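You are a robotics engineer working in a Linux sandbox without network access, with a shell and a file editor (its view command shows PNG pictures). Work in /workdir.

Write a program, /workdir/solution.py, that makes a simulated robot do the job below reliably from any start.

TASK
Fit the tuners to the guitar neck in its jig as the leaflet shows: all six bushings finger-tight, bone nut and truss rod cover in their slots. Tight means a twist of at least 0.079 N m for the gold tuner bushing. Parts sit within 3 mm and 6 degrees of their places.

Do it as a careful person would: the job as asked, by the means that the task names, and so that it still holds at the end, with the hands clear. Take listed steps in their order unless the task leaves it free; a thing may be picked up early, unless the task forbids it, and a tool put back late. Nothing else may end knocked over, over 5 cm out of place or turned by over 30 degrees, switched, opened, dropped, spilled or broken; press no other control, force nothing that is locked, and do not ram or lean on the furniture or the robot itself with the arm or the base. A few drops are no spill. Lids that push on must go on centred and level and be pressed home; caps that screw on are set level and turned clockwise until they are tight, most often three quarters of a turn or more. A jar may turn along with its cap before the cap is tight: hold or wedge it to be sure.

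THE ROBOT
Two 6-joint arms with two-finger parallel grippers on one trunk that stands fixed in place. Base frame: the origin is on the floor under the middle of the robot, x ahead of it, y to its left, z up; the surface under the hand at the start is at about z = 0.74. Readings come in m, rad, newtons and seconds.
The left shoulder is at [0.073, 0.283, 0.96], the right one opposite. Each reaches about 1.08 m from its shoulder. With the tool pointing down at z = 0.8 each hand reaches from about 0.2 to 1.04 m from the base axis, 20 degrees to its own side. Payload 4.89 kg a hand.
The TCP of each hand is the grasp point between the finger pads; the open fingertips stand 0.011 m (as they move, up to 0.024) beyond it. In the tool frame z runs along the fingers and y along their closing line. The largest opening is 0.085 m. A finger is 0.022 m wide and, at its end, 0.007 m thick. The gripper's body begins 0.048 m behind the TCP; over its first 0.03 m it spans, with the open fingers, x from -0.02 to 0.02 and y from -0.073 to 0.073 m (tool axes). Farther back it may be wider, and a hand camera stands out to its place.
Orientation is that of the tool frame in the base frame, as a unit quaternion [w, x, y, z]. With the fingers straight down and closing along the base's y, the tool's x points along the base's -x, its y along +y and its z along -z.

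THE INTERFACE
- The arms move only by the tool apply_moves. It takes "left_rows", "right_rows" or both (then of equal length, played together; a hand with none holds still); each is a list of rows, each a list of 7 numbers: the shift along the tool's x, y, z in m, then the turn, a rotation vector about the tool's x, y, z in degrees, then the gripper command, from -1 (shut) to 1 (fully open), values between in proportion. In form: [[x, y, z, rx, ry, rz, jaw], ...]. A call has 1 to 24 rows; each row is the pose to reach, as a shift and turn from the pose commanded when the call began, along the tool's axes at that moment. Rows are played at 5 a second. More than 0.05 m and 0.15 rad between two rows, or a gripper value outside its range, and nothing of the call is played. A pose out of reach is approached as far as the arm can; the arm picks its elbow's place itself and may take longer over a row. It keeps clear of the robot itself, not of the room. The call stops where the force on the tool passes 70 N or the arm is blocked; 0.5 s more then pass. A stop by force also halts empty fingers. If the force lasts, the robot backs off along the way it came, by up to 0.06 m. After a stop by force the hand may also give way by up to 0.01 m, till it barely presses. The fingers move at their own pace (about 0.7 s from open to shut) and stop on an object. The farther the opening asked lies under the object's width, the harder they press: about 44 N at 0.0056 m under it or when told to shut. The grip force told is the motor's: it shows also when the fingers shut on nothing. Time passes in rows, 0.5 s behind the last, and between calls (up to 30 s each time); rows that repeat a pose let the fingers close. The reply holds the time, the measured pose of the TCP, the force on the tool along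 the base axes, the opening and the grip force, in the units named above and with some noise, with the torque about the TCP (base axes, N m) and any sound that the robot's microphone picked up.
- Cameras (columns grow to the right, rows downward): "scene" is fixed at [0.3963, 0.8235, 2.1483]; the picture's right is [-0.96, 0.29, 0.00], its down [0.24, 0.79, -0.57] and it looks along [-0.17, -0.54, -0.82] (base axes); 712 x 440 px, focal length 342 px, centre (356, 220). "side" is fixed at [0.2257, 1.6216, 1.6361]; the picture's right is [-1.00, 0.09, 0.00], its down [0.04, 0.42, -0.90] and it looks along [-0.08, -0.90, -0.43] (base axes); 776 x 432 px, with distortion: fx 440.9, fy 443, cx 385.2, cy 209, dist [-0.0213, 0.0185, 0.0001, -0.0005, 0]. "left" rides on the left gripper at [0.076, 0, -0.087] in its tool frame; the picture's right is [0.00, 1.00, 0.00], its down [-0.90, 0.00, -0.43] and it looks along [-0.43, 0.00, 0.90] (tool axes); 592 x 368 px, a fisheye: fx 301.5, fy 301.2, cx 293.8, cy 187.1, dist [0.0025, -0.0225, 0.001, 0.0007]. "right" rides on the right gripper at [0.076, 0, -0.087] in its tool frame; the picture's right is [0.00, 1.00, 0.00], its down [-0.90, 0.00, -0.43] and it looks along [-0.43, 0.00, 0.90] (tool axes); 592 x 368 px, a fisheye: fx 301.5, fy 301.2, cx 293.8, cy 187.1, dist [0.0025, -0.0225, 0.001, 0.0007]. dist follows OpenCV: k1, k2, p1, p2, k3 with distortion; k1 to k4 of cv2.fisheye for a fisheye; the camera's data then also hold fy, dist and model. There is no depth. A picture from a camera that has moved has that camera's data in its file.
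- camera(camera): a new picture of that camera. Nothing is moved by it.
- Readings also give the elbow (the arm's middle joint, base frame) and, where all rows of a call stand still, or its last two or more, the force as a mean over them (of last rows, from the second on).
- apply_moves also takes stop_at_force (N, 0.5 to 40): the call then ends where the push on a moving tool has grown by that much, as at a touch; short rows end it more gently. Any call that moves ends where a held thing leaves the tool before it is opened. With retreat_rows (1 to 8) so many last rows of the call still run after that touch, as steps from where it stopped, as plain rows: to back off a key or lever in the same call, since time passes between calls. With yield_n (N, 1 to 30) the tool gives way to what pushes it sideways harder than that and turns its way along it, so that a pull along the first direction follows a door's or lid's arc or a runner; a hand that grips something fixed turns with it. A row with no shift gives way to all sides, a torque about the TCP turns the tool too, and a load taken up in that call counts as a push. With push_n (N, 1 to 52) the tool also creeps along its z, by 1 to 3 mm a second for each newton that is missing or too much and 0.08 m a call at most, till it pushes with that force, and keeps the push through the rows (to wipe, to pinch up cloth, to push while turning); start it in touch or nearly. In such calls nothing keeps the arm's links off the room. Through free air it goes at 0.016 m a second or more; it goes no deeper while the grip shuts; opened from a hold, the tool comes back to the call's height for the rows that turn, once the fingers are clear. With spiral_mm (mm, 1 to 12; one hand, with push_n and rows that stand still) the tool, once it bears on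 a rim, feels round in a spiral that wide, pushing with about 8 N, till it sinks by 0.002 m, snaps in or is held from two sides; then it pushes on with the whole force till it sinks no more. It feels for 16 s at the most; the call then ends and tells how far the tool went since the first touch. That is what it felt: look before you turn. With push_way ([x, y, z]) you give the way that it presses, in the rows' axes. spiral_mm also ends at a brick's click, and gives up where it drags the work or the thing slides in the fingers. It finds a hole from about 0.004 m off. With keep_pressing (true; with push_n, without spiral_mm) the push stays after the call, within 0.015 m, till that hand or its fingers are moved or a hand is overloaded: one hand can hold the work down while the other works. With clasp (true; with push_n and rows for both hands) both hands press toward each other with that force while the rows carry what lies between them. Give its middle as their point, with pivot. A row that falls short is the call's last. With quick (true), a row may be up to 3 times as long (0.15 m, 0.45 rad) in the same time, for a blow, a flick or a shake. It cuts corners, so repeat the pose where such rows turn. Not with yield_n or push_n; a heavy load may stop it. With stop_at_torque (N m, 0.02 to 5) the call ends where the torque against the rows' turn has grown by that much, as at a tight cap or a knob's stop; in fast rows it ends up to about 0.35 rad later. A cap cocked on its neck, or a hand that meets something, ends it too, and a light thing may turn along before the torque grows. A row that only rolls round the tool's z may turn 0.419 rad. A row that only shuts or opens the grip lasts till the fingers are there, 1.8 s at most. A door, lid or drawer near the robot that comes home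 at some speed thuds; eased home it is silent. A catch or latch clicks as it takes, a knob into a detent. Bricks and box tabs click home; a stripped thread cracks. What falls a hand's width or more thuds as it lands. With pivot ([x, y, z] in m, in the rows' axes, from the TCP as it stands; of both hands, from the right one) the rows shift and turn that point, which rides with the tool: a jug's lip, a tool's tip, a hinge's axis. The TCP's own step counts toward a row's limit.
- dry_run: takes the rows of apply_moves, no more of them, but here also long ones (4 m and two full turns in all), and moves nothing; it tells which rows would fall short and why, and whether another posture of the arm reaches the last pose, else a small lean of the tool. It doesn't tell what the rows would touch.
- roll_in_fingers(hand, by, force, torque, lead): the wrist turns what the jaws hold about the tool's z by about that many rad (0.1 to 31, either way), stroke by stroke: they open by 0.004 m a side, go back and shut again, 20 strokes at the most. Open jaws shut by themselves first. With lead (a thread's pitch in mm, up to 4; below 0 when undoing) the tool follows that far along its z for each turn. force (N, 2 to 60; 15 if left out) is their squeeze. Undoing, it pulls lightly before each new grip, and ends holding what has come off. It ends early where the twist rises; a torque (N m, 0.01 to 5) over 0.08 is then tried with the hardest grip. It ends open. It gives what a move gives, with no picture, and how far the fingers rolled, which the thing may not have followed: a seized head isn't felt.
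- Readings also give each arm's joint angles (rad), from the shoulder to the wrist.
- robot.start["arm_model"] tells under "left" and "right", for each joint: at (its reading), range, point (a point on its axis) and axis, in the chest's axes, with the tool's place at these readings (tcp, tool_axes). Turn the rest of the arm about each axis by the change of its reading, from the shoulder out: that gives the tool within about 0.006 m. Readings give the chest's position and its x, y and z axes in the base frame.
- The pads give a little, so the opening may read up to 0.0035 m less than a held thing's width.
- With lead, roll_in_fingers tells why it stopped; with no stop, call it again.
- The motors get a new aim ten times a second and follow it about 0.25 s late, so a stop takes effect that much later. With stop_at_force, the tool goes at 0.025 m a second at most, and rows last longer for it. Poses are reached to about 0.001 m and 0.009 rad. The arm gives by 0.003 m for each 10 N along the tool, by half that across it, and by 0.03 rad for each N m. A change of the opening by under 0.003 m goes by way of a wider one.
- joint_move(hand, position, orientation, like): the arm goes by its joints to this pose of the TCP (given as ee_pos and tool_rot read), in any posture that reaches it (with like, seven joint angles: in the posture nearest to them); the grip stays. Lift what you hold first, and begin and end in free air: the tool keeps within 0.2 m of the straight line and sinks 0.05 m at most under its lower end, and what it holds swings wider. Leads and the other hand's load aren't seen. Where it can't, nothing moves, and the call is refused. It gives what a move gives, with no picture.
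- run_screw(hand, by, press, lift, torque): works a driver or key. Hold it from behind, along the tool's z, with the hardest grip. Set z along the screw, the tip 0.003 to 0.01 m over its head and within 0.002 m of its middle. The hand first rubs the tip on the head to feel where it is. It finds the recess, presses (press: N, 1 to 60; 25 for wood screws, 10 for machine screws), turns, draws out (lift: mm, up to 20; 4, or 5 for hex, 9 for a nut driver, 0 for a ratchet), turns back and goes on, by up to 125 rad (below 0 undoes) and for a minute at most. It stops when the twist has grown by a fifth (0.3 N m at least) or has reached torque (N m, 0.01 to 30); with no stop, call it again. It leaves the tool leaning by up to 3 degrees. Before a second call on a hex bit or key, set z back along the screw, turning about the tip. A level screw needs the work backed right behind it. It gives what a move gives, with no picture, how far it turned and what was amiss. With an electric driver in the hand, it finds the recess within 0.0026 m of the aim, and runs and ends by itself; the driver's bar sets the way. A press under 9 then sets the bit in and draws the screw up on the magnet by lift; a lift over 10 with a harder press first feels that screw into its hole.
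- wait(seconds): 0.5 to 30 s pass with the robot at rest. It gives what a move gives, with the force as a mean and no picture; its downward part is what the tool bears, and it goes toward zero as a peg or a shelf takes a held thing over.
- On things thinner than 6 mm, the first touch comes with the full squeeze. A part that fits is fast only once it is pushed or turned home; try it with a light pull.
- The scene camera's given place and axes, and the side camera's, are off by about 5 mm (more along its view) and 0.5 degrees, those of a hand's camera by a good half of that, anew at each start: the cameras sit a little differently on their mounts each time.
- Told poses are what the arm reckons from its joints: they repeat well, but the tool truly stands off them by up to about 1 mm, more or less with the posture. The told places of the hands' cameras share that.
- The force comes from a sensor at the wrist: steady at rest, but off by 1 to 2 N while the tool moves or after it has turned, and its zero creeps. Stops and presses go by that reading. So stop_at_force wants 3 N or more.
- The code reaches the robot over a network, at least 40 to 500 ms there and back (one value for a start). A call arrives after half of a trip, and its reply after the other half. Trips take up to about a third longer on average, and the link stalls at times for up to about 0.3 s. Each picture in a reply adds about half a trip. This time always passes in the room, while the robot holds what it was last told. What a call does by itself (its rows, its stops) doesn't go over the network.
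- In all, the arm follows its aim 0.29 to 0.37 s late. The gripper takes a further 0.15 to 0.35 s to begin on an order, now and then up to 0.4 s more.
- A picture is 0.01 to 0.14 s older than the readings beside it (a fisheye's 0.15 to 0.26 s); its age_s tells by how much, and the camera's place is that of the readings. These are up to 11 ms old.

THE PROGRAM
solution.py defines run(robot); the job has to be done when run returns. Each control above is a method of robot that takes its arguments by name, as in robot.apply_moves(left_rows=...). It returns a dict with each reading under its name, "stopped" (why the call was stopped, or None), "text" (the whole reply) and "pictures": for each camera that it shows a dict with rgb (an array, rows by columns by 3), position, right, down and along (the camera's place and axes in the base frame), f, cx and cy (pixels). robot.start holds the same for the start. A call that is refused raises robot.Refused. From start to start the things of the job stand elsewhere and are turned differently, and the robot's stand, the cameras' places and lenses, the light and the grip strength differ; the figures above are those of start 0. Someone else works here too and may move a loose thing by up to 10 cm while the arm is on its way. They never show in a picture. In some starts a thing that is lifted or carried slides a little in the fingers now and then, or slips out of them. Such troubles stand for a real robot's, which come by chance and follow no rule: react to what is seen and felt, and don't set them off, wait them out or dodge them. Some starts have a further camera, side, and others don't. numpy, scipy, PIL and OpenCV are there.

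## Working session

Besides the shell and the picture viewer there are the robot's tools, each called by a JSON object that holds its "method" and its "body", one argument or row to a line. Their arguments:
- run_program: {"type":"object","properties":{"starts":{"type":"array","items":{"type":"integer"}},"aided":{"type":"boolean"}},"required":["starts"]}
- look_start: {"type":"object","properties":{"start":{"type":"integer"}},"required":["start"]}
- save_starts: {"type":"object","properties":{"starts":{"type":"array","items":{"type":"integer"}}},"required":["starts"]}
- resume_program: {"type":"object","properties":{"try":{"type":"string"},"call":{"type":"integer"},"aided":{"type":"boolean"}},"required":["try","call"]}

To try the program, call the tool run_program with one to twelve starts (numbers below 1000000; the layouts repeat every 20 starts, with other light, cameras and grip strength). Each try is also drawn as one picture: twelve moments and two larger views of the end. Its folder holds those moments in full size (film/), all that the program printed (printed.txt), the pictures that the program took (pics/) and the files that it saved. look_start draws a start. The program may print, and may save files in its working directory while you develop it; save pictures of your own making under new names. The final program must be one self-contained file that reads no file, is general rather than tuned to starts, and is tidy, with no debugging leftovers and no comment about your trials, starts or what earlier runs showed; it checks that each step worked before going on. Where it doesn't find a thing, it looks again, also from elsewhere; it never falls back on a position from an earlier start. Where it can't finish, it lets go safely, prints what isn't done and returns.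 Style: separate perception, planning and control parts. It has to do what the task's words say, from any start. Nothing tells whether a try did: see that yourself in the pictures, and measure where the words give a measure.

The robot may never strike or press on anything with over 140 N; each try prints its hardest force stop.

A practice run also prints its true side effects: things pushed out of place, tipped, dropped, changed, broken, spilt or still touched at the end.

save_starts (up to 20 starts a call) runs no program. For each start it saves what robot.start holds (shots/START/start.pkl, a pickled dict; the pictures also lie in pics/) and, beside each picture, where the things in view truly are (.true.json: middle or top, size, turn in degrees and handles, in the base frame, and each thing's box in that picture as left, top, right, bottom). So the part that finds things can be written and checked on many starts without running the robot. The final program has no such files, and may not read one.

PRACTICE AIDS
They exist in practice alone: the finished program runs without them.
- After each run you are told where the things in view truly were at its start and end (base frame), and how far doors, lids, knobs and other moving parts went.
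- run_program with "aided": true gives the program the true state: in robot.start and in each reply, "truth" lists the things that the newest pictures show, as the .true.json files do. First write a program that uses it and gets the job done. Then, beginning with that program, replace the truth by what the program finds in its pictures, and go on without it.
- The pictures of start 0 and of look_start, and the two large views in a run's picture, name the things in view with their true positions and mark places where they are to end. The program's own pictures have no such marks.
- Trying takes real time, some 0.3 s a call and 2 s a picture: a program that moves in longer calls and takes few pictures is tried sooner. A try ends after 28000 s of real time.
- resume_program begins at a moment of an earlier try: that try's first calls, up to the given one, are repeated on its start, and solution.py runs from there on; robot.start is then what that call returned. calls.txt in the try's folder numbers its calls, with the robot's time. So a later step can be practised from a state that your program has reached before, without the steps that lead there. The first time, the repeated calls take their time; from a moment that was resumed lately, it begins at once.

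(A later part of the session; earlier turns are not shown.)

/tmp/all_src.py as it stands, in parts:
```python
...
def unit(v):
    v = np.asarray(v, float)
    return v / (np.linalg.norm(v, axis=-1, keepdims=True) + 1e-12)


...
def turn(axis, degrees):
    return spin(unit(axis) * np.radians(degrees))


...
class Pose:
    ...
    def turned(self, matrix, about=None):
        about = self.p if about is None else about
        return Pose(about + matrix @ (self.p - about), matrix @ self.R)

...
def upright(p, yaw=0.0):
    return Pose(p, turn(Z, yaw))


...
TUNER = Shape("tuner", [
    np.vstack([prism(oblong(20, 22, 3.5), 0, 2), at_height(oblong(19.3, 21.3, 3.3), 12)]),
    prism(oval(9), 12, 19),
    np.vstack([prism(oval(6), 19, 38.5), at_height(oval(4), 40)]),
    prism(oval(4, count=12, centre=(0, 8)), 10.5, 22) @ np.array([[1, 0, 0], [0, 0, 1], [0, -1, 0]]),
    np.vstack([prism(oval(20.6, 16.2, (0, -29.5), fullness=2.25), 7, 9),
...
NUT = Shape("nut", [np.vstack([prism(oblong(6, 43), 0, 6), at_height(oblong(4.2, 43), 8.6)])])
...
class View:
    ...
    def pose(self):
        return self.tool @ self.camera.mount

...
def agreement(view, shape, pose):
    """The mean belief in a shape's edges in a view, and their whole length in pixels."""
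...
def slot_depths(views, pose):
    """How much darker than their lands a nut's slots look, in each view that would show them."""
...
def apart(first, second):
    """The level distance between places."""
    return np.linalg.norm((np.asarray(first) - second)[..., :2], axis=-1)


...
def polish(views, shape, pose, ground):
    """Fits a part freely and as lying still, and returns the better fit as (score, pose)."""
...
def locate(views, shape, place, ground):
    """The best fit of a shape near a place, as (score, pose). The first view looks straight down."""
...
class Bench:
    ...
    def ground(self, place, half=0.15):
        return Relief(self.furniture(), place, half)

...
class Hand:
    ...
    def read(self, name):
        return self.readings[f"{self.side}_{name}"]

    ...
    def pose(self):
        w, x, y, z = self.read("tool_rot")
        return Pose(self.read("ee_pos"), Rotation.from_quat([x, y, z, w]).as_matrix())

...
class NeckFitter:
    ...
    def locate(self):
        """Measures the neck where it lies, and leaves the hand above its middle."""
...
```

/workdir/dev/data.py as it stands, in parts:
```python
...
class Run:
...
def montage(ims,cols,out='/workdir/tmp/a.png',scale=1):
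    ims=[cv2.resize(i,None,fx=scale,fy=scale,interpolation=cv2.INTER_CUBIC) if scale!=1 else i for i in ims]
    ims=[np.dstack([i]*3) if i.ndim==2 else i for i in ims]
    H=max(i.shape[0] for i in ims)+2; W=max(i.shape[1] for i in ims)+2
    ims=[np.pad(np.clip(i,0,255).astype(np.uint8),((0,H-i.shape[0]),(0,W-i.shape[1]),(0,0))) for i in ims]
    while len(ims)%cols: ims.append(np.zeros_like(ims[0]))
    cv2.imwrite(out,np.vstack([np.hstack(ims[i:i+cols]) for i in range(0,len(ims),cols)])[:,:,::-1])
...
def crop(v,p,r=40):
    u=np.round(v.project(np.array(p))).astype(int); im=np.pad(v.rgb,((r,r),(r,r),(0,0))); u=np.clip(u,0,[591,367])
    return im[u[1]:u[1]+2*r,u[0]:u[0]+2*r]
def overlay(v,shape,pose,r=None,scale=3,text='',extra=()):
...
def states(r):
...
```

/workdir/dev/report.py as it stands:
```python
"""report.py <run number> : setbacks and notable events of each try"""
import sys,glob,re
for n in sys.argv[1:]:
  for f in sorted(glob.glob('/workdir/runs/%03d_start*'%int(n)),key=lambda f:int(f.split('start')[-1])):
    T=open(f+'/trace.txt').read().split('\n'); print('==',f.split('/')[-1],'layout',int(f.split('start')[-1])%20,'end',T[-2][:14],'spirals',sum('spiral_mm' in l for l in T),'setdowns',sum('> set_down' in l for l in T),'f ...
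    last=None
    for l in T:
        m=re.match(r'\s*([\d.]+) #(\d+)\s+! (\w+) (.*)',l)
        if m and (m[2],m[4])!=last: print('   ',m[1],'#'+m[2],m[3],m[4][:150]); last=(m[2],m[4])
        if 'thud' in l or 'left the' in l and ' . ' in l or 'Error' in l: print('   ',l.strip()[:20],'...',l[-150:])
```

```bash
cd /workdir; python dev/report.py 24 | cut -c1-170 | uniq -f3 | head -60; f=runs/024_start21/trace.txt; n=$(grep -n "> fetch nut" $f | head -1 | cut -d: -f1); tail -n +$n $f | grep -v "plausible\|< locate\|fit_slab\|camera" | cut -c1-260 | head -120
```

```text
== 024_start21 layout 1 end  2535.2 #839   spirals 0 setdowns 9 finds 33 studies 40
    2346.6 #736       .  ... ol; the commanded pose is now the measured one stopped in row 19 (left hand): the held thing left the tool; the commanded pose is now the mea
    2346.6 #736 set_down the left hand was stopped: stopped in row 19 (left hand): the held thing left the tool; the commanded pose is now the measured one
    2369.1 #750 pick the left hand fell short of its goal
== 024_start22 layout 2 end  2579.8 #749   spirals 0 setdowns 3 finds 17 studies 21
    1748.8 #519 insert the bushing does not go into its seat
== 024_start23 layout 3 end  2269.3 #704   spirals 0 setdowns 0 finds 16 studies 21
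    326.2 #181       . a ... ol; the commanded pose is now the measured one stopped in row 20 (left hand): the held thing left the tool; the commanded pose is now the mea
    326.2 #181 insert the left hand was stopped: stopped in row 20 (left hand): the held thing left the tool; the commanded pose is now the measured one
    604.8 #340       . a ... ol; the commanded pose is now the measured one stopped in row 15 (left hand): the held thing left the tool; the commanded pose is now the mea
    604.8 #340 insert the left hand was stopped: stopped in row 15 (left hand): the held thing left the tool; the commanded pose is now the measured one
== 024_start24 layout 4 end  2233.6 #658   spirals 0 setdowns 1 finds 17 studies 17
    1244.5 #403 pick the fingers closed to 6.9 mm at a bushing
== 024_start25 layout 5 end  1960.6 #603   spirals 0 setdowns 0 finds 14 studies 16
== 024_start26 layout 6 end  2082.8 #636   spirals 0 setdowns 1 finds 15 studies 16
== 024_start27 layout 7 end  2111.6 #657   spirals 0 setdowns 0 finds 14 studies 21
== 024_start30 layout 10 end  2036.8 #653   spirals 0 setdowns 2 finds 16 studies 19
== 024_start33 layout 13 end  2170.4 #632   spirals 0 setdowns 0 finds 14 studies 18
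== 024_start35 layout 15 end  2111.8 #657   spirals 0 setdowns 0 finds 15 studies 18
    2010.0 #592       .  ... anded pose is now the measured one heard: thud stopped in row 24 (left hand): the held thing left the tool; the commanded pose is now the mea
    2010.0 #592 insert the left hand was stopped: stopped in row 24 (left hand): the held thing left the tool; the commanded pose is now the measured one
== 024_start37 layout 17 end   696.3 #452   spirals 0 setdowns 0 finds 35 studies 33
    149.9 #96        . a ... ol; the commanded pose is now the measured one stopped in row 13 (left hand): the held thing left the tool; the commanded pose is now the mea
    149.9 #96 insert the left hand was stopped: stopped in row 13 (left hand): the held thing left the tool; the commanded pose is now the measured one
    658.9 #422 find no tuner is in sight
    669.3 #424 find the right hand fell short of its goal
== 024_start38 layout 18 end  2064.4 #621   spirals 0 setdowns 1 finds 15 studies 16
 2172.2 #652   > fetch nut
 2172.2 #652     > find nut
 2175.7 #653       . apply_moves left 11 {'quick': True} p [0.5211 0.2547 0.8333] F [-3.0, 0.3, -0.6] o 0.0851 
 2178.0 #655       . apply_moves left 6 {'quick': True} p [0.5685 0.2547 0.8311] F [-0.9, 0.0, -0.1] o 0.0851 
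 2180.3 #657       . apply_moves left 6 {'quick': True} p [0.532  0.2824 0.833 ] F [-1.2, -1.0, -0.4] o 0.0851 
 2180.3 #658       > study [V, V, V], [0.5153 0.2726 0.7584]
 2180.3 #658          Lead(nut P([0.5146 0.2726 0.7626] yaw 15.2 tilt 180.0) s0.23 nut)
 2180.3 #658     < find  = Lead(nut P([0.5146 0.2726 0.7626] yaw 15.2 tilt 180.0) s0.23 nut) cpu 0.5
 2180.3 #658       middle [0.5146 0.2726 0.7583] TRUTH ['slotted bone nut [0.514 0.273 0.758] yaw 0.0 tilt 0']
 2180.3 #658     < plan_handling _, [left, right], Lead(nut P([0.5146 0.2726 0.7626] yaw 15.2 tilt 180.0) s0.23 nut), [] = [Grasp(left nut held [-7.6455  0.     17.5761] z[ 0.38 -0.    0.92] w43.0 o55.0 c10.74), P([0.7015 0.2219 0.7713] yaw 41.7 tilt 120.0)] c
 2180.3 #658     > pick Grasp(left nut held [-7.6455  0.     17.5761] z[ 0.38 -0.    0.92] w43.0 o55.0 c10.74), Lead(nut P([0.5146 0.2726 0.7626] yaw 15.2 tilt 180.0) s0.23 nut)
 2184.5 #659       . apply_moves left 7 {'quick': True} p [0.4876 0.273  0.8089] F [-1.7, -0.8, -0.4] o 0.0551 
 2186.2 #661       . apply_moves left 3  p [0.4935 0.2725 0.7919] F [-1.6, -0.5, -0.4] o 0.0551 
 2189.0 #662       . apply_moves left 10 {'stop_at_force': 5} p [0.5002 0.2728 0.7757] F [-0.4, 0.2, -0.5] o 0.0551 
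 2191.2 #663       . apply_moves left 2  p [0.5001 0.2728 0.7758] F [-0.2, 0.2, -0.5] o 0.0429 
 2194.1 #664       . apply_moves left 10 {'stop_at_force': 4} p [0.5002 0.2729 0.7922] F [0.2, 0.0, -0.1] o 0.0429 
 2194.1 #664     > set_down Grasp(left nut held [-7.8281  0.     17.5761] z[ 0.38 -0.    0.92] w43.0 o55.0 c10.74), P([0.7015 0.2219 0.7713] yaw 41.7 tilt 120.0)
 2199.3 #665       . apply_moves left 21  p [0.7014 0.2219 0.7915] F [5.1, 0.8, 3.3] o 0.0429 
 2203.1 #666       . apply_moves left 15 {'stop_at_force': 4.0} p [0.702  0.2216 0.7711] F [0.4, 0.3, 0.1] o 0.0429 
 2203.1 #666       > let_go 0.0550
 2204.9 #667         . apply_moves left 2  p [0.7018 0.2218 0.771 ] F [0.5, 0.2, 0.0] o 0.0551 
 2206.7 #668         . apply_moves left 5  p [0.7235 0.242  0.7881] F [0.4, -0.2, -0.5] o 0.0551 
 2206.7 #668   CHECKPOINT 668 {'tuner': (6, 0), 'bushing': (6, 6), 'nut': (0, 0), 'cover': (0, 0)}
 2206.7 #668   > fetch nut
 2206.7 #668     > find nut
 2210.8 #669       . apply_moves left 16 {'quick': True} p [0.6961 0.1937 0.8297] F [-5.7, 0.2, -3.2] o 0.0551 
 2212.4 #670       . apply_moves left 2  p [0.6961 0.1937 0.8298] F [-5.5, 0.2, -3.2] o 0.0851 
 2214.7 #672       . apply_moves left 6 {'quick': True} p [0.7433 0.1918 0.8275] F [-3.6, -0.2, -2.6] o 0.0851 
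 2217.0 #674       . apply_moves left 6 {'quick': True} p [0.7071 0.2204 0.8302] F [-4.3, -1.9, -3.4] o 0.0851 
 2217.0 #675       > study [V, V, V], [0.6903 0.2112 0.755 ]
 2217.0 #675          Lead(nut P([0.6942 0.2146 0.7532] yaw 42.0 tilt 90.0) s1.00 nut)
 2217.0 #675     < find  = Lead(nut P([0.6942 0.2146 0.7532] yaw 42.0 tilt 90.0) s1.00 nut) cpu 0.5
 2217.0 #675       middle [0.691  0.2117 0.7532] TRUTH ['slotted bone nut [0.69  0.212 0.753] yaw -138.0 tilt 90']
 2217.0 #675     < plan_handling _, [left, right], Lead(nut P([0.6942 0.2146 0.7532] yaw 42.0 tilt 90.0) s1.00 nut), [] = [Grasp(left nut held [-7.1535  0.     24.9617] z[ 0.97 -0.   -0.26] w43.0 o55.0 c10.38), P([0.7041 0.2242 0.7713] yaw 41.7 tilt 120.0)] cp
 2217.0 #675     > pick Grasp(left nut held [-7.1535  0.     24.9617] z[ 0.97 -0.   -0.26] w43.0 o55.0 c10.38), Lead(nut P([0.6942 0.2146 0.7532] yaw 42.0 tilt 90.0) s1.00 nut)
 2220.4 #676       . apply_moves left 5 {'quick': True} p [0.6773 0.1998 0.8092] F [-3.5, -1.2, -2.4] o 0.0551 
 2222.2 #678       . apply_moves left 3  p [0.6813 0.202  0.7921] F [-3.4, -1.7, -2.1] o 0.0551 
 2223.4 #679       . apply_moves left 2  p [0.6812 0.2032 0.7922] F [-3.3, -1.8, -2.1] o 0.0551 
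 2226.2 #680       . apply_moves left 10 {'stop_at_force': 5} p [0.6851 0.2056 0.7753] F [-0.5, 0.4, 0.2] o 0.0548 
 2228.7 #681       . apply_moves left 2  p [0.685  0.2056 0.7754] F [-0.4, 0.2, -0.1] o 0.0429 
 2231.5 #682       . apply_moves left 10 {'stop_at_force': 4} p [0.6838 0.2056 0.791 ] F [0.1, -0.2, -0.7] o 0.0429 
 2231.5 #682     > set_down Grasp(left nut held [-6.8934  0.     24.9617] z[ 0.97 -0.   -0.26] w43.0 o55.0 c10.38), P([0.7041 0.2242 0.7713] yaw 41.7 tilt 120.0)
 2236.1 #683       . apply_moves left 19  p [0.7042 0.2243 0.7914] F [4.0, 1.4, 1.8] o 0.0429 
 2239.9 #684       . apply_moves left 15 {'stop_at_force': 4.0} p [0.7042 0.2244 0.7712] F [0.1, 0.1, 0.2] o 0.0429 
 2239.9 #684       > let_go 0.0550
 2241.6 #685         . apply_moves left 2  p [0.7042 0.2245 0.7713] F [0.1, 0.3, 0.3] o 0.0551 
 2243.4 #686         . apply_moves left 5  p [0.7268 0.2443 0.7882] F [0.1, -0.2, -0.1] o 0.0551 
 2243.4 #686   CHECKPOINT 686 {'tuner': (6, 0), 'bushing': (6, 6), 'nut': (0, 0), 'cover': (0, 0)}
 2243.4 #686   > fetch nut
 2243.4 #686     > find nut
 2247.4 #687       . apply_moves left 16 {'quick': True} p [0.6959 0.1931 0.8315] F [-5.3, 0.2, -3.1] o 0.0548 
 2249.2 #688       . apply_moves left 2  p [0.6959 0.1931 0.8315] F [-5.4, 0.0, -2.7] o 0.0851 
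 2251.5 #690       . apply_moves left 6 {'quick': True} p [0.7423 0.1925 0.8295] F [-3.9, -0.3, -1.9] o 0.0848 
 2253.8 #692       . apply_moves left 6 {'quick': True} p [0.7063 0.2205 0.8318] F [-4.3, -1.8, -2.5] o 0.0848 
 2253.8 #693       > study [V, V, V], [0.6898 0.2116 0.7569]
 2253.8 #693          Lead(nut P([0.6917 0.213  0.7588] yaw -14.3 tilt 180.0) s1.00 nut)
 2253.8 #693     < find  = Lead(nut P([0.6917 0.213  0.7588] yaw -14.3 tilt 180.0) s1.00 nut) cpu 0.5
 2253.8 #693       middle [0.6917 0.213  0.7545] TRUTH ['slotted bone nut [0.691 0.214 0.754] yaw -138.0 tilt 180']
 2253.8 #693     < plan_handling _, [left, right], Lead(nut P([0.6917 0.213  0.7588] yaw -14.3 tilt 180.0) s1.00 nut), [] = [Grasp(left nut held [ 7.1129  0.     19.6953] z[-0.26  0.    0.97] w43.0 o55.0 c11.12), P([0.7    0.2001 0.7816] yaw 131.7 tilt 127.5)]
 2253.8 #693     > pick Grasp(left nut held [ 7.1129  0.     19.6953] z[-0.26  0.    0.97] w43.0 o55.0 c11.12), Lead(nut P([0.6917 0.213  0.7588] yaw -14.3 tilt 180.0) s1.00 nut)
 2257.7 #694       . apply_moves left 7 {'quick': True} p [0.7074 0.2273 0.8095] F [-2.1, -1.3, -1.0] o 0.0548 
 2259.4 #696       . apply_moves left 3  p [0.7046 0.2243 0.7927] F [-1.9, -0.5, -1.3] o 0.0548 
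 2260.6 #697       . apply_moves left 2  p [0.7036 0.2242 0.7927] F [-1.8, -1.2, -1.1] o 0.0548 
 2263.5 #698       . apply_moves left 10 {'stop_at_force': 5} p [0.7011 0.2213 0.776 ] F [0.0, 0.3, -0.2] o 0.0548 
 2265.9 #699       . apply_moves left 2  p [0.7011 0.2213 0.776 ] F [-0.2, 0.2, -0.3] o 0.0429 
 2268.8 #700       . apply_moves left 10 {'stop_at_force': 4} p [0.7003 0.2209 0.7921] F [0.1, -0.2, -0.6] o 0.0429 
 2268.8 #700     > set_down Grasp(left nut held [ 7.6121  0.     19.6953] z[-0.26  0.    0.97] w43.0 o55.0 c11.12), P([0.7    0.2001 0.7816] yaw 131.7 tilt 127.5)
 2274.4 #701       . apply_moves left 24  p [0.7    0.1998 0.8015] F [-0.7, -2.4, -0.6] o 0.0429 
 2278.2 #702       . apply_moves left 15 {'stop_at_force': 4.0} p [0.6998 0.1999 0.7812] F [0.0, 0.1, 0.3] o 0.0429 
 2278.2 #702       > let_go 0.0550
 2279.8 #703         . apply_moves left 2  p [0.6998 0.1999 0.7813] F [-0.3, -0.1, -0.1] o 0.0551 
 2281.7 #704         . apply_moves left 5  p [0.7187 0.1796 0.8026] F [0.1, 0.1, 0.2] o 0.0551 
 2281.7 #704   CHECKPOINT 704 {'tuner': (6, 0), 'bushing': (6, 6), 'nut': (0, 0), 'cover': (0, 0)}
 2281.7 #704   > fetch nut
 2281.7 #704     > find nut
 2285.3 #705       . apply_moves left 14 {'quick': True} p [0.7001 0.1902 0.8363] F [-1.2, 2.8, -0.6] o 0.0551 
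 2287.1 #706       . apply_moves left 5 {'quick': True} p [0.6956 0.1938 0.8362] F [-3.0, 3.1, -1.5] o 0.0551 
 2288.9 #707       . apply_moves left 2  p [0.6956 0.1937 0.8362] F [-2.7, 3.1, -1.5] o 0.0851 
 2291.2 #709       . apply_moves left 6 {'quick': True} p [0.7427 0.1924 0.8339] F [-0.9, 2.8, -0.6] o 0.0851 
 2293.5 #711       . apply_moves left 6 {'quick': True} p [0.7063 0.2199 0.8359] F [-1.1, 1.4, -1.4] o 0.0851 
 2293.5 #712       > study [V, V, V], [0.6897 0.2111 0.7616]
 2293.5 #712          Lead(nut P([0.705  0.1946 0.753 ] yaw 131.7 tilt 90.0) s1.00 nut)
 2293.5 #712     < find  = Lead(nut P([0.705  0.1946 0.753 ] yaw 131.7 tilt 90.0) s1.00 nut) cpu 0.5
 2293.5 #712       middle [0.7021 0.1978 0.753 ] TRUTH ['slotted bone nut [0.701 0.198 0.753] yaw -48.0 tilt 90']
 2293.5 #712     < plan_handling _, [left, right], Lead(nut P([0.705  0.1946 0.753 ] yaw 131.7 tilt 90.0) s1.00 nut), [] = [Grasp(left nut held [ 2.9594  0.     26.8893] z[ 0.71 -0.   -0.71] w43.0 o55.0 c10.12), P([0.7037 0.2069 0.7751] yaw -18.3 tilt 157.5)] 
 2293.5 #712     > pick Grasp(left nut held [ 2.9594  0.     26.8893] z[ 0.71 -0.   -0.71] w43.0 o55.0 c10.12), Lead(nut P([0.705  0.1946 0.753 ] yaw 131.7 tilt 90.0) s1.00 nut)
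 2298.1 #713       . apply_moves left 10 {'quick': True} p [0.677  0.2256 0.7988] F [-3.6, 2.4, -2.0] o 0.0551 
 2299.8 #715       . apply_moves left 3  p [0.6854 0.2159 0.7866] F [-3.8, 3.1, -2.4] o 0.0551 
 2302.6 #716       . apply_moves left 10 {'stop_at_force': 5} p [0.6939 0.2077 0.7743] F [-0.1, -0.2, 0.2] o 0.0551 
 2304.8 #717       . apply_moves left 2  p [0.6938 0.2072 0.7745] F [0.0, -0.4, -0.2] o 0.0429 
 2307.5 #718       . apply_moves left 9 {'stop_at_force': 4} p [0.6941 0.2071 0.7894] F [0.4, 0.5, -0.3] o 0.0429 
 2307.5 #718     > set_down Grasp(left nut held [ 2.9972  0.     26.8893] z[ 0.71 -0.   -0.71] w43.0 o55.0 c10.12), P([0.7037 0.2069 0.7751] yaw -18.3 tilt 157.5)
 2312.1 #719       . apply_moves left 19  p [0.704  0.2067 0.7954] F [4.2, 0.4, 2.6] o 0.0429 
 2315.9 #720       . apply_moves left 15 {'stop_at_force': 4.0} p [0.7037 0.2069 0.7749] F [-1.0, -0.1, 1.9] o 0.0429 
 2315.9 #720       > let_go 0.0550
 2317.5 #721         . apply_moves left 2  p [0.7037 0.2068 0.7749] F [-0.3, -0.4, 0.3] o 0.0551 
 2319.4 #722         . apply_moves left 5  p [0.7165 0.2025 0.8068] F [-0.3, 0.0, -0.5] o 0.0551 
 2319.4 #722   CHECKPOINT 722 {'tuner': (6, 0), 'bushing': (6, 6), 'nut': (0, 0), 'cover': (0, 0)}
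 2319.4 #722   > fetch nut
 2319.4 #722     > find nut
 2322.1 #723       . apply_moves left 9 {'quick': True} p [0.6953 0.194  0.8301] F [-3.4, 0.4, -2.0] o 0.0551 
 2323.7 #724       . apply_moves left 2  p [0.6953 0.1939 0.83  ] F [-3.7, 0.1, -2.3] o 0.0851 
 2326.0 #726       . apply_moves left 6 {'quick': True} p [0.7426 0.1917 0.8273] F [-1.6, 0.1, -0.6] o 0.0851 
 2328.3 #728       . apply_moves left 6 {'quick': True} p [0.7062 0.221  0.8296] F [-1.9, -1.7, -1.4] o 0.0851 
 2328.3 #729       > study [V, V, V], [0.6897 0.2115 0.7552]
 2328.3 #729          Lead(nut P([0.6783 0.2151 0.7528] yaw -18.2 tilt 71.5) s1.00 nut)
 2328.3 #729     < find  = Lead(nut P([0.6783 0.2151 0.7528] yaw -18.2 tilt 71.5) s1.00 nut) cpu 0.5
 2328.3 #729       middle [0.6821 0.2138 0.7542] TRUTH ['slotted bone nut [0.681 0.214 0.753] yaw -18.0 tilt 90']
 2328.3 #729     < plan_handling _, [left, right], Lead(nut P([0.6783 0.2151 0.7528] yaw -18.2 tilt 71.5) s1.00 nut), [] = [Grasp(left nut held [-4.0843  0.     27.6984] z[-0.45  0.   -0.9 ] w43.0 o55.0 c7.97), P([0.7    0.2009 0.7752] yaw 134.6 tilt 157.5)] c
 2328.3 #729     > pick Grasp(left nut held [-4.0843  0.     27.6984] z[-0.45  0.   -0.9 ] w43.0 o55.0 c7.97), Lead(nut P([0.6783 0.2151 0.7528] yaw -18.2 tilt 71.5) s1.00 nut)
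 2332.8 #730       . apply_moves left 10 {'quick': True} p [0.7175 0.2022 0.8002] F [1.0, 0.3, 1.2] o 0.0551 
 2334.4 #732       . apply_moves left 3  p [0.7051 0.2055 0.7881] F [1.2, 0.1, 1.1] o 0.0551 
 2337.2 #733       . apply_moves left 10 {'stop_at_force': 5} p [0.6939 0.2092 0.7756] F [-0.5, -0.1, 0.3] o 0.0551 
 2339.5 #734       . apply_moves left 2  p [0.6938 0.2092 0.7752] F [-0.3, 0.0, 0.1] o 0.0429 
 2342.1 #735       . apply_moves left 9 {'stop_at_force': 4} p [0.694  0.2096 0.7915] F [-0.8, 0.4, -1.0] o 0.0429 
 2342.1 #735     > set_down Grasp(left nut held [-3.7814  0.     27.6984] z[-0.45  0.   -0.9 ] w43.0 o55.0 c7.97), P([0.7    0.2009 0.7752] yaw 134.6 tilt 157.5)
 2346.6 #736       . apply_moves left 24  p [0.6974 0.2035 0.836 ] F [-0.8, -2.3, -0.9] o 0.0000 stopped in row 19 (left hand): the held thing left the tool; the commanded pose is now the measured one stopped in row 19 (left hand): the held thing left the tool
 2346.6 #736     ! set_down the left hand was stopped: stopped in row 19 (left hand): the held thing left the tool; the commanded pose is now the measured one
 2346.6 #736   ! fetch the left hand was stopped: stopped in row 19 (left hand): the held thing left the tool; the commanded pose is now the measured one
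 2346.6 #736   CHECKPOINT 736 {'tuner': (6, 0), 'bushing': (6, 6), 'nut': (0, 0), 'cover': (0, 0)}
```

```bash
cd /workdir && f=runs/024_start21/trace.txt; awk '$1>=2346.6 && $1<=2390' $f | grep -v "plausible\|< locate\|fit_slab\|camera" | cut -c1-420 | head -34; echo; f=runs/024_start37/trace.txt;  awk '$1>=655 && $1<=672' $f | grep -v "plausible\|< locate\|fit_slab\|camera" | cut -c1-420 | head -24
```

```text
 2346.6 #736       . apply_moves left 24  p [0.6974 0.2035 0.836 ] F [-0.8, -2.3, -0.9] o 0.0000 stopped in row 19 (left hand): the held thing left the tool; the commanded pose is now the measured one stopped in row 19 (left hand): the held thing left the tool; the commanded pose is now the measured one
 2346.6 #736     ! set_down the left hand was stopped: stopped in row 19 (left hand): the held thing left the tool; the commanded pose is now the measured one
 2346.6 #736   ! fetch the left hand was stopped: stopped in row 19 (left hand): the held thing left the tool; the commanded pose is now the measured one
 2346.6 #736   CHECKPOINT 736 {'tuner': (6, 0), 'bushing': (6, 6), 'nut': (0, 0), 'cover': (0, 0)}
 2346.6 #736   > recover Grasp(left nut held [-3.7814  0.     27.6984] z[-0.45  0.   -0.9 ] w43.0 o55.0 c7.97)
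 2346.6 #736     > let_go 0.0510
 2348.4 #737       . apply_moves left 2  p [0.6975 0.2032 0.8362] F [-0.7, -2.4, -0.3] o 0.0512 
 2350.2 #738       . apply_moves left 5  p [0.7119 0.194  0.8665] F [-1.1, -2.3, -1.2] o 0.0512 
 2350.2 #738     > look_round [0.6886 0.2153 0.8164]
 2352.8 #739       . apply_moves left 9 {'quick': True} p [0.685  0.2155 0.9629] F [-2.9, -0.6, -2.4] o 0.0512 
 2354.6 #740       . apply_moves left 2  p [0.6851 0.2154 0.9628] F [-2.8, -0.7, -2.1] o 0.0851 
 2356.5 #742       . apply_moves left 4 {'quick': True} p [0.6397 0.2304 0.9371] F [-3.7, -1.0, -3.1] o 0.0851 
 2356.5 #743   CHECKPOINT 743 {'tuner': (6, 0), 'bushing': (6, 6), 'nut': (0, 0), 'cover': (0, 0)}
 2356.5 #743   > fetch nut
 2356.5 #743     > find nut
 2359.2 #744       . apply_moves left 6 {'quick': True} p [0.6938 0.2188 0.8317] F [-4.7, -0.4, -3.2] o 0.0851 
 2361.5 #746       . apply_moves left 6 {'quick': True} p [0.7411 0.2193 0.8293] F [-3.4, -0.4, -1.7] o 0.0851 
 2363.8 #748       . apply_moves left 6 {'quick': True} p [0.7039 0.2457 0.8315] F [-3.6, -1.9, -2.6] o 0.0851 
 2363.8 #749       > study [V, V, V], [0.6874 0.2365 0.757 ]
 2363.8 #749          Lead(nut P([0.6898 0.2396 0.7531] yaw 50.6 tilt 90.0) s0.38 nut)
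 2363.8 #749     < find  = Lead(nut P([0.6898 0.2396 0.7531] yaw 50.6 tilt 90.0) s0.38 nut) cpu 0.4
 2363.8 #749       middle [0.687  0.2363 0.7531] TRUTH ['slotted bone nut [0.686 0.237 0.753] yaw 51.0 tilt 90']
 2363.8 #749     < plan_handling _, [left, right], Lead(nut P([0.6898 0.2396 0.7531] yaw 50.6 tilt 90.0) s0.38 nut), [] = [Grasp(left nut held [-6.35   -0.     27.5727] z[-0.5  -0.   -0.87] w43.0 o55.0 c10.77), P([0.6994 0.2007 0.7758] yaw 131.7 tilt 165.0)] cpu 1.0
 2363.8 #749     > pick Grasp(left nut held [-6.35   -0.     27.5727] z[-0.5  -0.   -0.87] w43.0 o55.0 c10.77), Lead(nut P([0.6898 0.2396 0.7531] yaw 50.6 tilt 90.0) s0.38 nut)
 2369.1 #750       . apply_moves left 19 {'quick': True} p [0.6581 0.2012 0.8434] F [-2.9, 0.5, -0.5] o 0.0551  left hand out of reach, approached as far as the arm can: row 14 (row 14: the arm would meet the robot's body; short by 0.002 m and 0.07 rad)
 2369.1 #750     ! pick the left hand fell short of its goal
 2369.1 #750   ! fetch the left hand fell short of its goal
 2369.1 #750   CHECKPOINT 750 {'tuner': (6, 0), 'bushing': (6, 6), 'nut': (0, 0), 'cover': (0, 0)}
 2369.1 #750   > fetch nut
 2369.1 #750     > find nut
 2372.1 #751       . apply_moves left 11 {'quick': True} p [0.6937 0.219  0.8276] F [-5.0, 0.2, -2.9] o 0.0548 
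 2373.9 #752       . apply_moves left 2  p [0.6937 0.219  0.8276] F [-4.9, -0.2, -3.0] o 0.0851 
 2376.2 #754       . apply_moves left 6 {'quick': True} p [0.7412 0.2193 0.8255] F [-3.1, -0.6, -2.3] o 0.0848 
 2378.5 #756       . apply_moves left 6 {'quick': True} p [0.7029 0.2458 0.8282] F [-3.8, -2.2, -2.6] o 0.0848 

  656.8 #419       . apply_moves left 6 {'quick': True} p [ 0.5178 -0.1146  0.8331] F [-2.1, -4.2, 1.1] o 0.0849 
  658.9 #421       . apply_moves left 6 {'quick': True} p [ 0.5007 -0.0747  0.8344] F [-3.4, -6.7, 4.2] o 0.0849 
  658.9 #422       > study [V, V, V], [ 0.4848 -0.0718  0.7592]
  658.9 #422     ! find no tuner is in sight
  658.9 #422   ! fetch no tuner is in sight
  658.9 #422   CHECKPOINT 422 {'tuner': (5, 0), 'bushing': (0, 0), 'nut': (0, 0), 'cover': (0, 0)}
  658.9 #422   > fetch tuner
  658.9 #422     > find tuner
  665.0 #423       . apply_moves left 19 {'quick': True} p [0.4192 0.5498 1.0005] F [-3.4, -7.8, 2.4] o 0.0849 
  669.3 #424       . apply_moves right 19 {'quick': True} p [0.2229 0.1996 0.823 ] F [-1.8, 0.4, 0.8] o 0.0851  right hand out of reach, approached as far as the arm can: row 17 (row 17: the arm would meet the other arm; short by 0.013 m and 0.017 rad)
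  669.3 #424     ! find the right hand fell short of its goal
  669.3 #424   ! fetch the right hand fell short of its goal
  669.3 #424   CHECKPOINT 424 {'tuner': (5, 0), 'bushing': (0, 0), 'nut': (0, 0), 'cover': (0, 0)}
  669.3 #424   > fetch tuner
  669.3 #424     > find tuner
  670.2 #425       . apply_moves right 3 {'quick': True} p [0.2232 0.2006 0.8227] F [-0.8, -0.1, 0.8] o 0.0851  right hand out of reach, approached as far as the arm can: row 1 (row 1: the arm would meet the other arm; short by 0.012 m and 0.017 rad)
  670.2 #425     ! find the right hand fell short of its goal
  670.2 #425   ! fetch the right hand fell short of its goal
  670.2 #425   CHECKPOINT 425 {'tuner': (5, 0), 'bushing': (0, 0), 'nut': (0, 0), 'cover': (0, 0)}
  670.2 #425   > fetch tuner
  670.2 #425     > find tuner
  671.2 #426       . apply_moves right 3 {'quick': True} p [0.2232 0.2007 0.8228] F [-0.9, 0.0, 1.0] o 0.0851  right hand out of reach, approached as far as the arm can: row 1 (row 1: the arm would meet the other arm; short by 0.012 m and 0.017 rad)
  671.2 #426     ! find the right hand fell short of its goal
  671.2 #426   ! fetch the right hand fell short of its goal
```

```bash
cd /workdir && cat > /tmp/t4.py <<'E'
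exec(open('/workdir/dev/data.py').read())
r=Run('/workdir/runs/024_start21'); S=states(r)
g=[v for v in r.views if 653<=v.d['call']<=658]; b=S[652]
c=np.array([0.5146,0.2726,0.7583]); V=sorted(g,key=lambda v:-unit(v.pose.p-c)[2])
up=upright([0.5146,0.2726,0.754],0); ims=[]
for p in (up,up.turned(turn(Y,180),up(NUT.middle))):
    sc,q=polish(V,NUT,p,b.ground(c)); print(sc,q.p,q.tilt,[agreement(v,NUT,q) for v in V],list(slot_depths(V,q)))
    ims+=[overlay(v,NUT,q,scale=3,r=60) for v in V]
ims+=[cv2.resize(crop(v,c,60),None,fx=3,fy=3,interpolation=cv2.INTER_CUBIC) for v in V]
montage(ims,3)
E
python /tmp/t4.py
```

```text
306.6833676244538 [0.515 0.273 0.756] 3.1684999257591433 [(0.622782561072552, 307.31237270520535), (0.6470106274298792, 276.8026669305596), (0.5073173710467006, 307.0780546477125)] [np.float64(0.48205616047388933), np.float64(0.4483102823289835), np.float64(0.429718819133881)]
295.760171233636 [0.515 0.273 0.763] 179.9997161290554 [(0.7430175181808937, 249.22862936062953), (0.6756081197787198, 277.29557889904953), (0.6221412844298426, 252.0417447429748)] []
```

View /workdir/tmp/a.png

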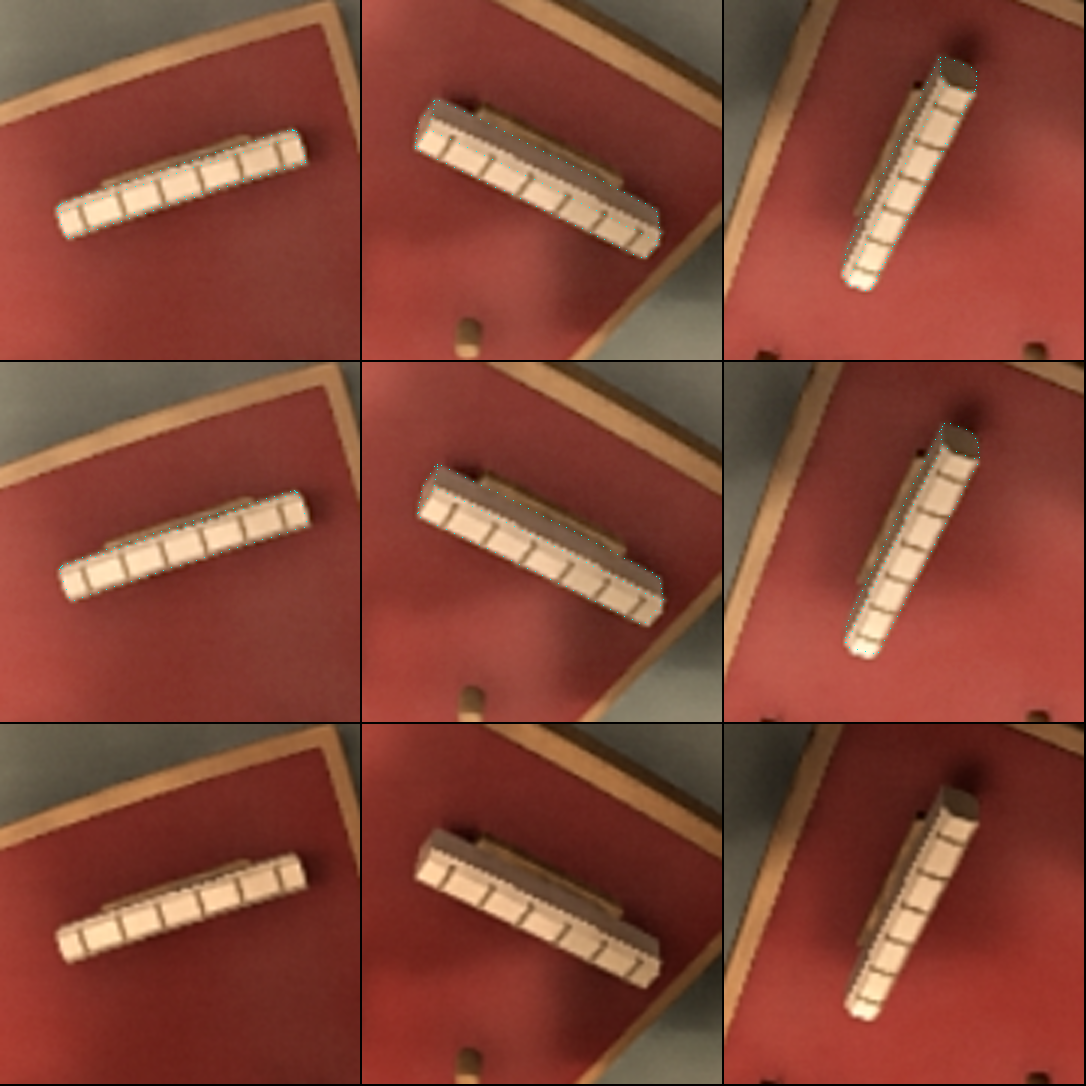

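```bash
cd /workdir && f=runs/024_start37/trace.txt;  awk '$1>=149 && $1<=660' $f | grep "study\|Lead\|look_round\|sweep\|CHECK\|locate tuner\|locate .*tuner\|plausible" | cut -c1-170 | head -90
```

```text
  149.9 #96    CHECKPOINT 96 {'tuner': (1, 0), 'bushing': (0, 0), 'nut': (0, 0), 'cover': (0, 0)}
  153.2 #98      > look_round [0.6972 0.0576 0.8199]
  158.4 #103   CHECKPOINT 103 {'tuner': (1, 0), 'bushing': (0, 0), 'nut': (0, 0), 'cover': (0, 0)}
  165.1 #109       > study [V, V, V], [0.7159 0.0988 0.757 ]
  165.1 #109         < plausible [V, V, V], nut, P([0.7339 0.0712 0.7501] yaw 93.4 tilt 178.2) = False cpu 0.0
  165.1 #109         < plausible [V, V, V], bushing, P([0.7009 0.141  0.75  ] yaw 32.6 tilt 0.0) = True cpu 0.0
  165.1 #109         < locate [V, V, V], tuner, [0.7159 0.0976 0.757 ], _ = [-120.1455, P([0.7601 0.0879 0.7588] yaw -69.8 tilt 93.6)] cpu 0.6
  165.1 #109         < plausible [V, V, V], cover, P([0.7168 0.0969 0.7502] yaw 125.7 tilt 0.0) = True cpu 0.0
  165.1 #109         < locate [V, V, V], tuner, [0.7609 0.0888 0.747 ], _ = [20.5317, P([0.7789 0.1043 0.7531] yaw -41.0 tilt 74.6)] cpu 0.6
  165.1 #109         < plausible [V, V, V], tuner, P([0.7789 0.1043 0.7531] yaw -41.0 tilt 74.6) = False cpu 0.0
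  165.1 #109         < plausible [V, V, V], cover, P([0.7624 0.0871 0.7469] yaw 177.0 tilt 8.6) = False cpu 0.0
  165.1 #109          Lead(bushing P([0.7009 0.141  0.75  ] yaw 32.6 tilt 0.0) s0.21 bushing)
  165.1 #109          Lead(cover P([0.7168 0.0969 0.7502] yaw 125.7 tilt 0.0) s0.35 cover)
  174.4 #115       > study [V, V, V], [0.6336 0.2494 0.747 ]
  174.4 #115         < plausible [V, V, V], nut, P([0.6459 0.2469 0.7465] yaw -100.6 tilt 89.1) = False cpu 0.0
  174.4 #115         < plausible [V, V, V], bushing, P([0.6309 0.2468 0.7489] yaw 168.0 tilt 58.3) = False cpu 0.0
  174.4 #115         < locate [V, V, V], tuner, [0.6323 0.2494 0.747 ], _ = [378.0249, P([0.6606 0.242  0.7401] yaw -104.1 tilt 0.0)] cpu 0.6
  174.4 #115         < plausible [V, V, V], tuner, P([0.6606 0.242  0.7401] yaw -104.1 tilt 0.0) = True cpu 0.0
  174.4 #115          Lead(tuner P([0.6606 0.242  0.7401] yaw -104.1 tilt 0.0) s0.25 tuner)
  174.4 #115     < find  = Lead(tuner P([0.6606 0.242  0.7401] yaw -104.1 tilt 0.0) s0.25 tuner) cpu 3.9
  174.4 #115     < plan_handling _, [left, right], Lead(tuner P([0.6606 0.242  0.7401] yaw -104.1 tilt 0.0) s0.25 tuner), [] = [Grasp(left tuner held [-0.0001 -0.     45.
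  183.3 #121     > pick Grasp(left tuner held [-0.0001 -0.     45.3907] z[ 0. -0. -1.] w6.0 o18.0 c-0.20), Lead(tuner P([0.6606 0.242  0.7401] yaw -104.1 tilt 0.0) s0.25 
  217.3 #138         < plausible [V, V], tuner, P([ 0.6288 -0.0944  0.7696] yaw -88.0 tilt 1.0) = True cpu 0.0
  217.3 #138   CHECKPOINT 138 {'tuner': (2, 0), 'bushing': (0, 0), 'nut': (0, 0), 'cover': (0, 0)}
  224.5 #144       > study [V, V, V], [0.8447 0.1101 0.747 ]
  224.5 #144         < plausible [V, V, V], bushing, P([0.8615 0.158  0.74  ] yaw 37.9 tilt 0.0) = True cpu 0.0
  224.5 #144         < plausible [V, V, V], bushing, P([0.8494 0.1088 0.7433] yaw -124.0 tilt 33.5) = False cpu 0.0
  224.5 #144         < locate [V, V, V], tuner, [0.8447 0.1113 0.747 ], _ = [310.7164, P([0.8188 0.0956 0.7401] yaw 120.5 tilt 0.0)] cpu 0.5
  224.5 #144         < plausible [V, V, V], tuner, P([0.8188 0.0956 0.7401] yaw 120.5 tilt 0.0) = True cpu 0.0
  224.5 #144          Lead(bushing P([0.8615 0.158  0.74  ] yaw 37.9 tilt 0.0) s0.23 bushing)
  224.5 #144          Lead(tuner P([0.8188 0.0956 0.7401] yaw 120.5 tilt 0.0) s0.20 tuner)
  224.5 #144     < find  = Lead(tuner P([0.8188 0.0956 0.7401] yaw 120.5 tilt 0.0) s0.20 tuner) cpu 1.6
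  224.5 #144     < plan_handling _, [left, right], Lead(tuner P([0.8188 0.0956 0.7401] yaw 120.5 tilt 0.0) s0.20 tuner), [] = [Grasp(left tuner held [-0.0003  0.     45.3
  224.5 #144     > pick Grasp(left tuner held [-0.0003  0.     45.3907] z[ 0.  0. -1.] w6.0 o18.0 c-0.19), Lead(tuner P([0.8188 0.0956 0.7401] yaw 120.5 tilt 0.0) s0.20 t
  256.5 #160         < plausible [V, V], tuner, P([ 0.6713 -0.056   0.7694] yaw 89.1 tilt 1.0) = True cpu 0.0
  256.5 #160   CHECKPOINT 160 {'tuner': (3, 0), 'bushing': (0, 0), 'nut': (0, 0), 'cover': (0, 0)}
  264.1 #166       > study [V, V, V], [0.5048 0.2669 0.747 ]
  264.1 #166         < plausible [V, V, V], nut, P([0.488  0.2551 0.7533] yaw 171.8 tilt 168.2) = False cpu 0.0
  264.1 #166         < plausible [V, V, V], bushing, P([0.5097 0.2656 0.7435] yaw -103.6 tilt 36.2) = False cpu 0.0
  264.1 #166         < locate [V, V, V], tuner, [0.5036 0.2669 0.747 ], _ = [346.2478, P([0.4882 0.2421 0.7404] yaw 147.9 tilt 1.0)] cpu 0.5
  264.1 #166         < plausible [V, V, V], tuner, P([0.4882 0.2421 0.7404] yaw 147.9 tilt 1.0) = True cpu 0.0
  264.1 #166          Lead(tuner P([0.4882 0.2421 0.7404] yaw 147.9 tilt 1.0) s0.21 tuner)
  264.1 #166     < find  = Lead(tuner P([0.4882 0.2421 0.7404] yaw 147.9 tilt 1.0) s0.21 tuner) cpu 1.4
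  264.1 #166     < plan_handling _, [left, right], Lead(tuner P([0.4882 0.2421 0.7404] yaw 147.9 tilt 1.0) s0.21 tuner), [] = [Grasp(left tuner held [-0.5204 -0.     45.3
  264.1 #166     > pick Grasp(left tuner held [-0.5204 -0.     45.3862] z[ 0.02 -0.   -1.  ] w6.0 o18.0 c-0.16), Lead(tuner P([0.4882 0.2421 0.7404] yaw 147.9 tilt 1.0) s
  297.1 #182         < plausible [V, V], tuner, P([ 0.6707 -0.0178  0.7694] yaw 90.3 tilt 0.8) = True cpu 0.0
  297.1 #182   CHECKPOINT 182 {'tuner': (4, 0), 'bushing': (0, 0), 'nut': (0, 0), 'cover': (0, 0)}
  304.1 #188       > study [V, V, V], [0.7847 0.1051 0.747 ]
  304.1 #188         < plausible [V, V, V], nut, P([0.7596 0.1199 0.7437] yaw 2.6 tilt 92.4) = False cpu 0.0
  304.1 #188         < locate [V, V, V], tuner, [0.7522 0.0901 0.757 ], _ = [-125.3302, P([0.7747 0.1121 0.7556] yaw -77.0 tilt 87.3)] cpu 0.6
  304.1 #188         < plausible [V, V, V], cover, P([0.7446 0.0816 0.7479] yaw 39.8 tilt 4.2) = False cpu 0.0
  304.1 #188         < plausible [V, V, V], tuner, P([0.7747 0.1121 0.7556] yaw -77.0 tilt 87.3) = False cpu 0.0
  304.1 #188         < locate [V, V, V], tuner, [0.7834 0.1101 0.747 ], _ = [-149.6873, P([0.7806 0.1009 0.7614] yaw -61.4 tilt 94.0)] cpu 0.6
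  304.1 #188         < plausible [V, V, V], cover, P([0.7784 0.1087 0.7519] yaw 113.3 tilt 164.0) = False cpu 0.0
  304.1 #188         < plausible [V, V, V], tuner, P([0.7806 0.1009 0.7614] yaw -61.4 tilt 94.0) = False cpu 0.0
  304.1 #188       > look_round [0.7847 0.1051 0.747 ]
  316.5 #198       > study [V, V, V], [0.7147 0.0988 0.757 ]
  316.5 #198         < plausible [V, V, V], nut, P([0.734  0.0684 0.7468] yaw 90.6 tilt 87.6) = False cpu 0.0
  316.5 #198         < plausible [V, V, V], bushing, P([0.7009 0.1412 0.7499] yaw 32.2 tilt 0.0) = True cpu 0.0
  316.5 #198         < locate [V, V, V], tuner, [0.7159 0.0988 0.757 ], _ = [-136.3483, P([0.7479 0.1213 0.7506] yaw 15.7 tilt 19.0)] cpu 0.6
  316.5 #198         < plausible [V, V, V], cover, P([0.7168 0.0971 0.7502] yaw -54.4 tilt 0.0) = True cpu 0.0
  316.5 #198         < locate [V, V, V], tuner, [0.7609 0.0876 0.747 ], _ = [219.6268, P([0.7726 0.1146 0.7561] yaw -75.3 tilt 105.7)] cpu 0.5
  316.5 #198         < plausible [V, V, V], tuner, P([0.7726 0.1146 0.7561] yaw -75.3 tilt 105.7) = True cpu 0.0
  316.5 #198          Lead(bushing P([0.7009 0.1412 0.7499] yaw 32.2 tilt 0.0) s0.19 bushing)
  316.5 #198          Lead(cover P([0.7168 0.0971 0.7502] yaw -54.4 tilt 0.0) s0.35 cover)
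  316.5 #198          Lead(tuner P([0.7726 0.1146 0.7561] yaw -75.3 tilt 105.7) s0.20 tuner)
  325.8 #204       > study [V, V, V], [0.7711 0.0907 0.7539]
  325.8 #204         < plausible [V, V, V], cover, P([0.7168 0.0969 0.7511] yaw 126.5 tilt 2.9) = True cpu 0.0
  325.8 #204         < locate [V, V, V], tuner, [0.7711 0.0907 0.7539], _ = [-77.7274, P([0.7703 0.1161 0.7475] yaw -145.7 tilt 92.5)] cpu 0.5
  325.8 #204         < plausible [V, V, V], tuner, P([0.7703 0.1161 0.7475] yaw -145.7 tilt 92.5) = False cpu 0.0
  325.8 #204         < plausible [V, V, V], nut, P([0.7554 0.1124 0.753 ] yaw 180.0 tilt 90.0) = False cpu 0.0
  325.8 #204         < plausible [V, V, V], nut, P([0.7626 0.1212 0.7486] yaw 3.7 tilt 180.0) = False cpu 0.0
  325.8 #204         < locate [V, V, V], tuner, [0.7523 0.0894 0.757 ], _ = [-56.6031, P([0.7699 0.1171 0.7573] yaw -60.2 tilt 87.6)] cpu 0.6
  325.8 #204         < plausible [V, V, V], tuner, P([0.7699 0.1171 0.7573] yaw -60.2 tilt 87.6) = False cpu 0.0
  325.8 #204         < plausible [V, V, V], cover, P([0.7461 0.0829 0.7457] yaw 38.8 tilt 10.1) = False cpu 0.0
  325.8 #204         < locate [V, V, V], tuner, [0.7798 0.1044 0.747 ], _ = [-106.2435, P([0.7725 0.1146 0.7566] yaw -70.3 tilt 90.6)] cpu 0.5
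  325.8 #204         < plausible [V, V, V], cover, P([0.7728 0.1032 0.7499] yaw -151.0 tilt 37.8) = False cpu 0.0
  325.8 #204         < plausible [V, V, V], tuner, P([0.7725 0.1146 0.7566] yaw -70.3 tilt 90.6) = False cpu 0.0
  325.8 #204          Lead(cover P([0.7168 0.0969 0.7511] yaw 126.5 tilt 2.9) s0.35 cover)
  325.8 #204       > look_round [0.7711 0.0907 0.7539]
  339.1 #214       > study [V, V, V], [0.7148 0.0994 0.757 ]
  339.1 #214         < plausible [V, V, V], nut, P([0.7338 0.0768 0.7478] yaw 89.1 tilt 91.2) = False cpu 0.0
  339.1 #214         < plausible [V, V, V], bushing, P([0.7009 0.141  0.75  ] yaw 31.3 tilt 0.0) = True cpu 0.0
  339.1 #214         < locate [V, V, V], tuner, [0.7161 0.0982 0.757 ], _ = [-158.6641, P([0.771  0.0978 0.7614] yaw -164.9 tilt 95.5)] cpu 0.6
  339.1 #214         < plausible [V, V, V], cover, P([0.717  0.0969 0.7502] yaw 125.8 tilt 0.0) = True cpu 0.0
  339.1 #214         < locate [V, V, V], tuner, [0.7611 0.0882 0.747 ], _ = [238.0171, P([0.7727 0.1143 0.7561] yaw -75.8 tilt 105.9)] cpu 0.5
  339.1 #214         < plausible [V, V, V], tuner, P([0.7727 0.1143 0.7561] yaw -75.8 tilt 105.9) = True cpu 0.0
  339.1 #214          Lead(bushing P([0.7009 0.141  0.75  ] yaw 31.3 tilt 0.0) s0.19 bushing)
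  339.1 #214          Lead(cover P([0.717  0.0969 0.7502] yaw 125.8 tilt 0.0) s0.35 cover)
  339.1 #214          Lead(tuner P([0.7727 0.1143 0.7561] yaw -75.8 tilt 105.9) s0.19 tuner)
```

```bash
cd /workdir && cat > /tmp/t5.py <<'E'
exec(open('/workdir/dev/data.py').read())
r=Run('/workdir/runs/024_start37'); S=states(r)
g=[v for v in r.views if 199<=v.d['call']<=204]; b=S[182]
c=np.array([0.771,0.092,0.752]); V=sorted(g,key=lambda v:-unit(v.pose.p-c)[2])
print([t for t in g[-1].truth if apart(t['centre'],c)<0.02])
gr=b.ground(c)
sc,q=locate(V,TUNER,np.array([0.7609,0.0876,0.747]),gr); print(sc,q.p,q.tilt,q.R)
ims=[overlay(v,TUNER,q,scale=2,r=85) for v in V]
ims+=[cv2.resize(crop(v,c,85),None,fx=2,fy=2,interpolation=cv2.INTER_CUBIC) for v in V]
montage(ims,3)
E
python /tmp/t5.py
```

```text
[{'name': 'tuner', 'centre': [0.771, 0.092, 0.752], 'size': [0.02, 0.048, 0.04], 'yaw': 156.0, 'tilt': 110, 'foot_top_z': [0.73, 0.775]}]
-77.07482187886993 [0.774 0.111 0.756] 87.36482673253933 [[-0.074  0.85   0.521]
 [-0.099  0.513 -0.852]
 [-0.992 -0.114  0.046]]
```

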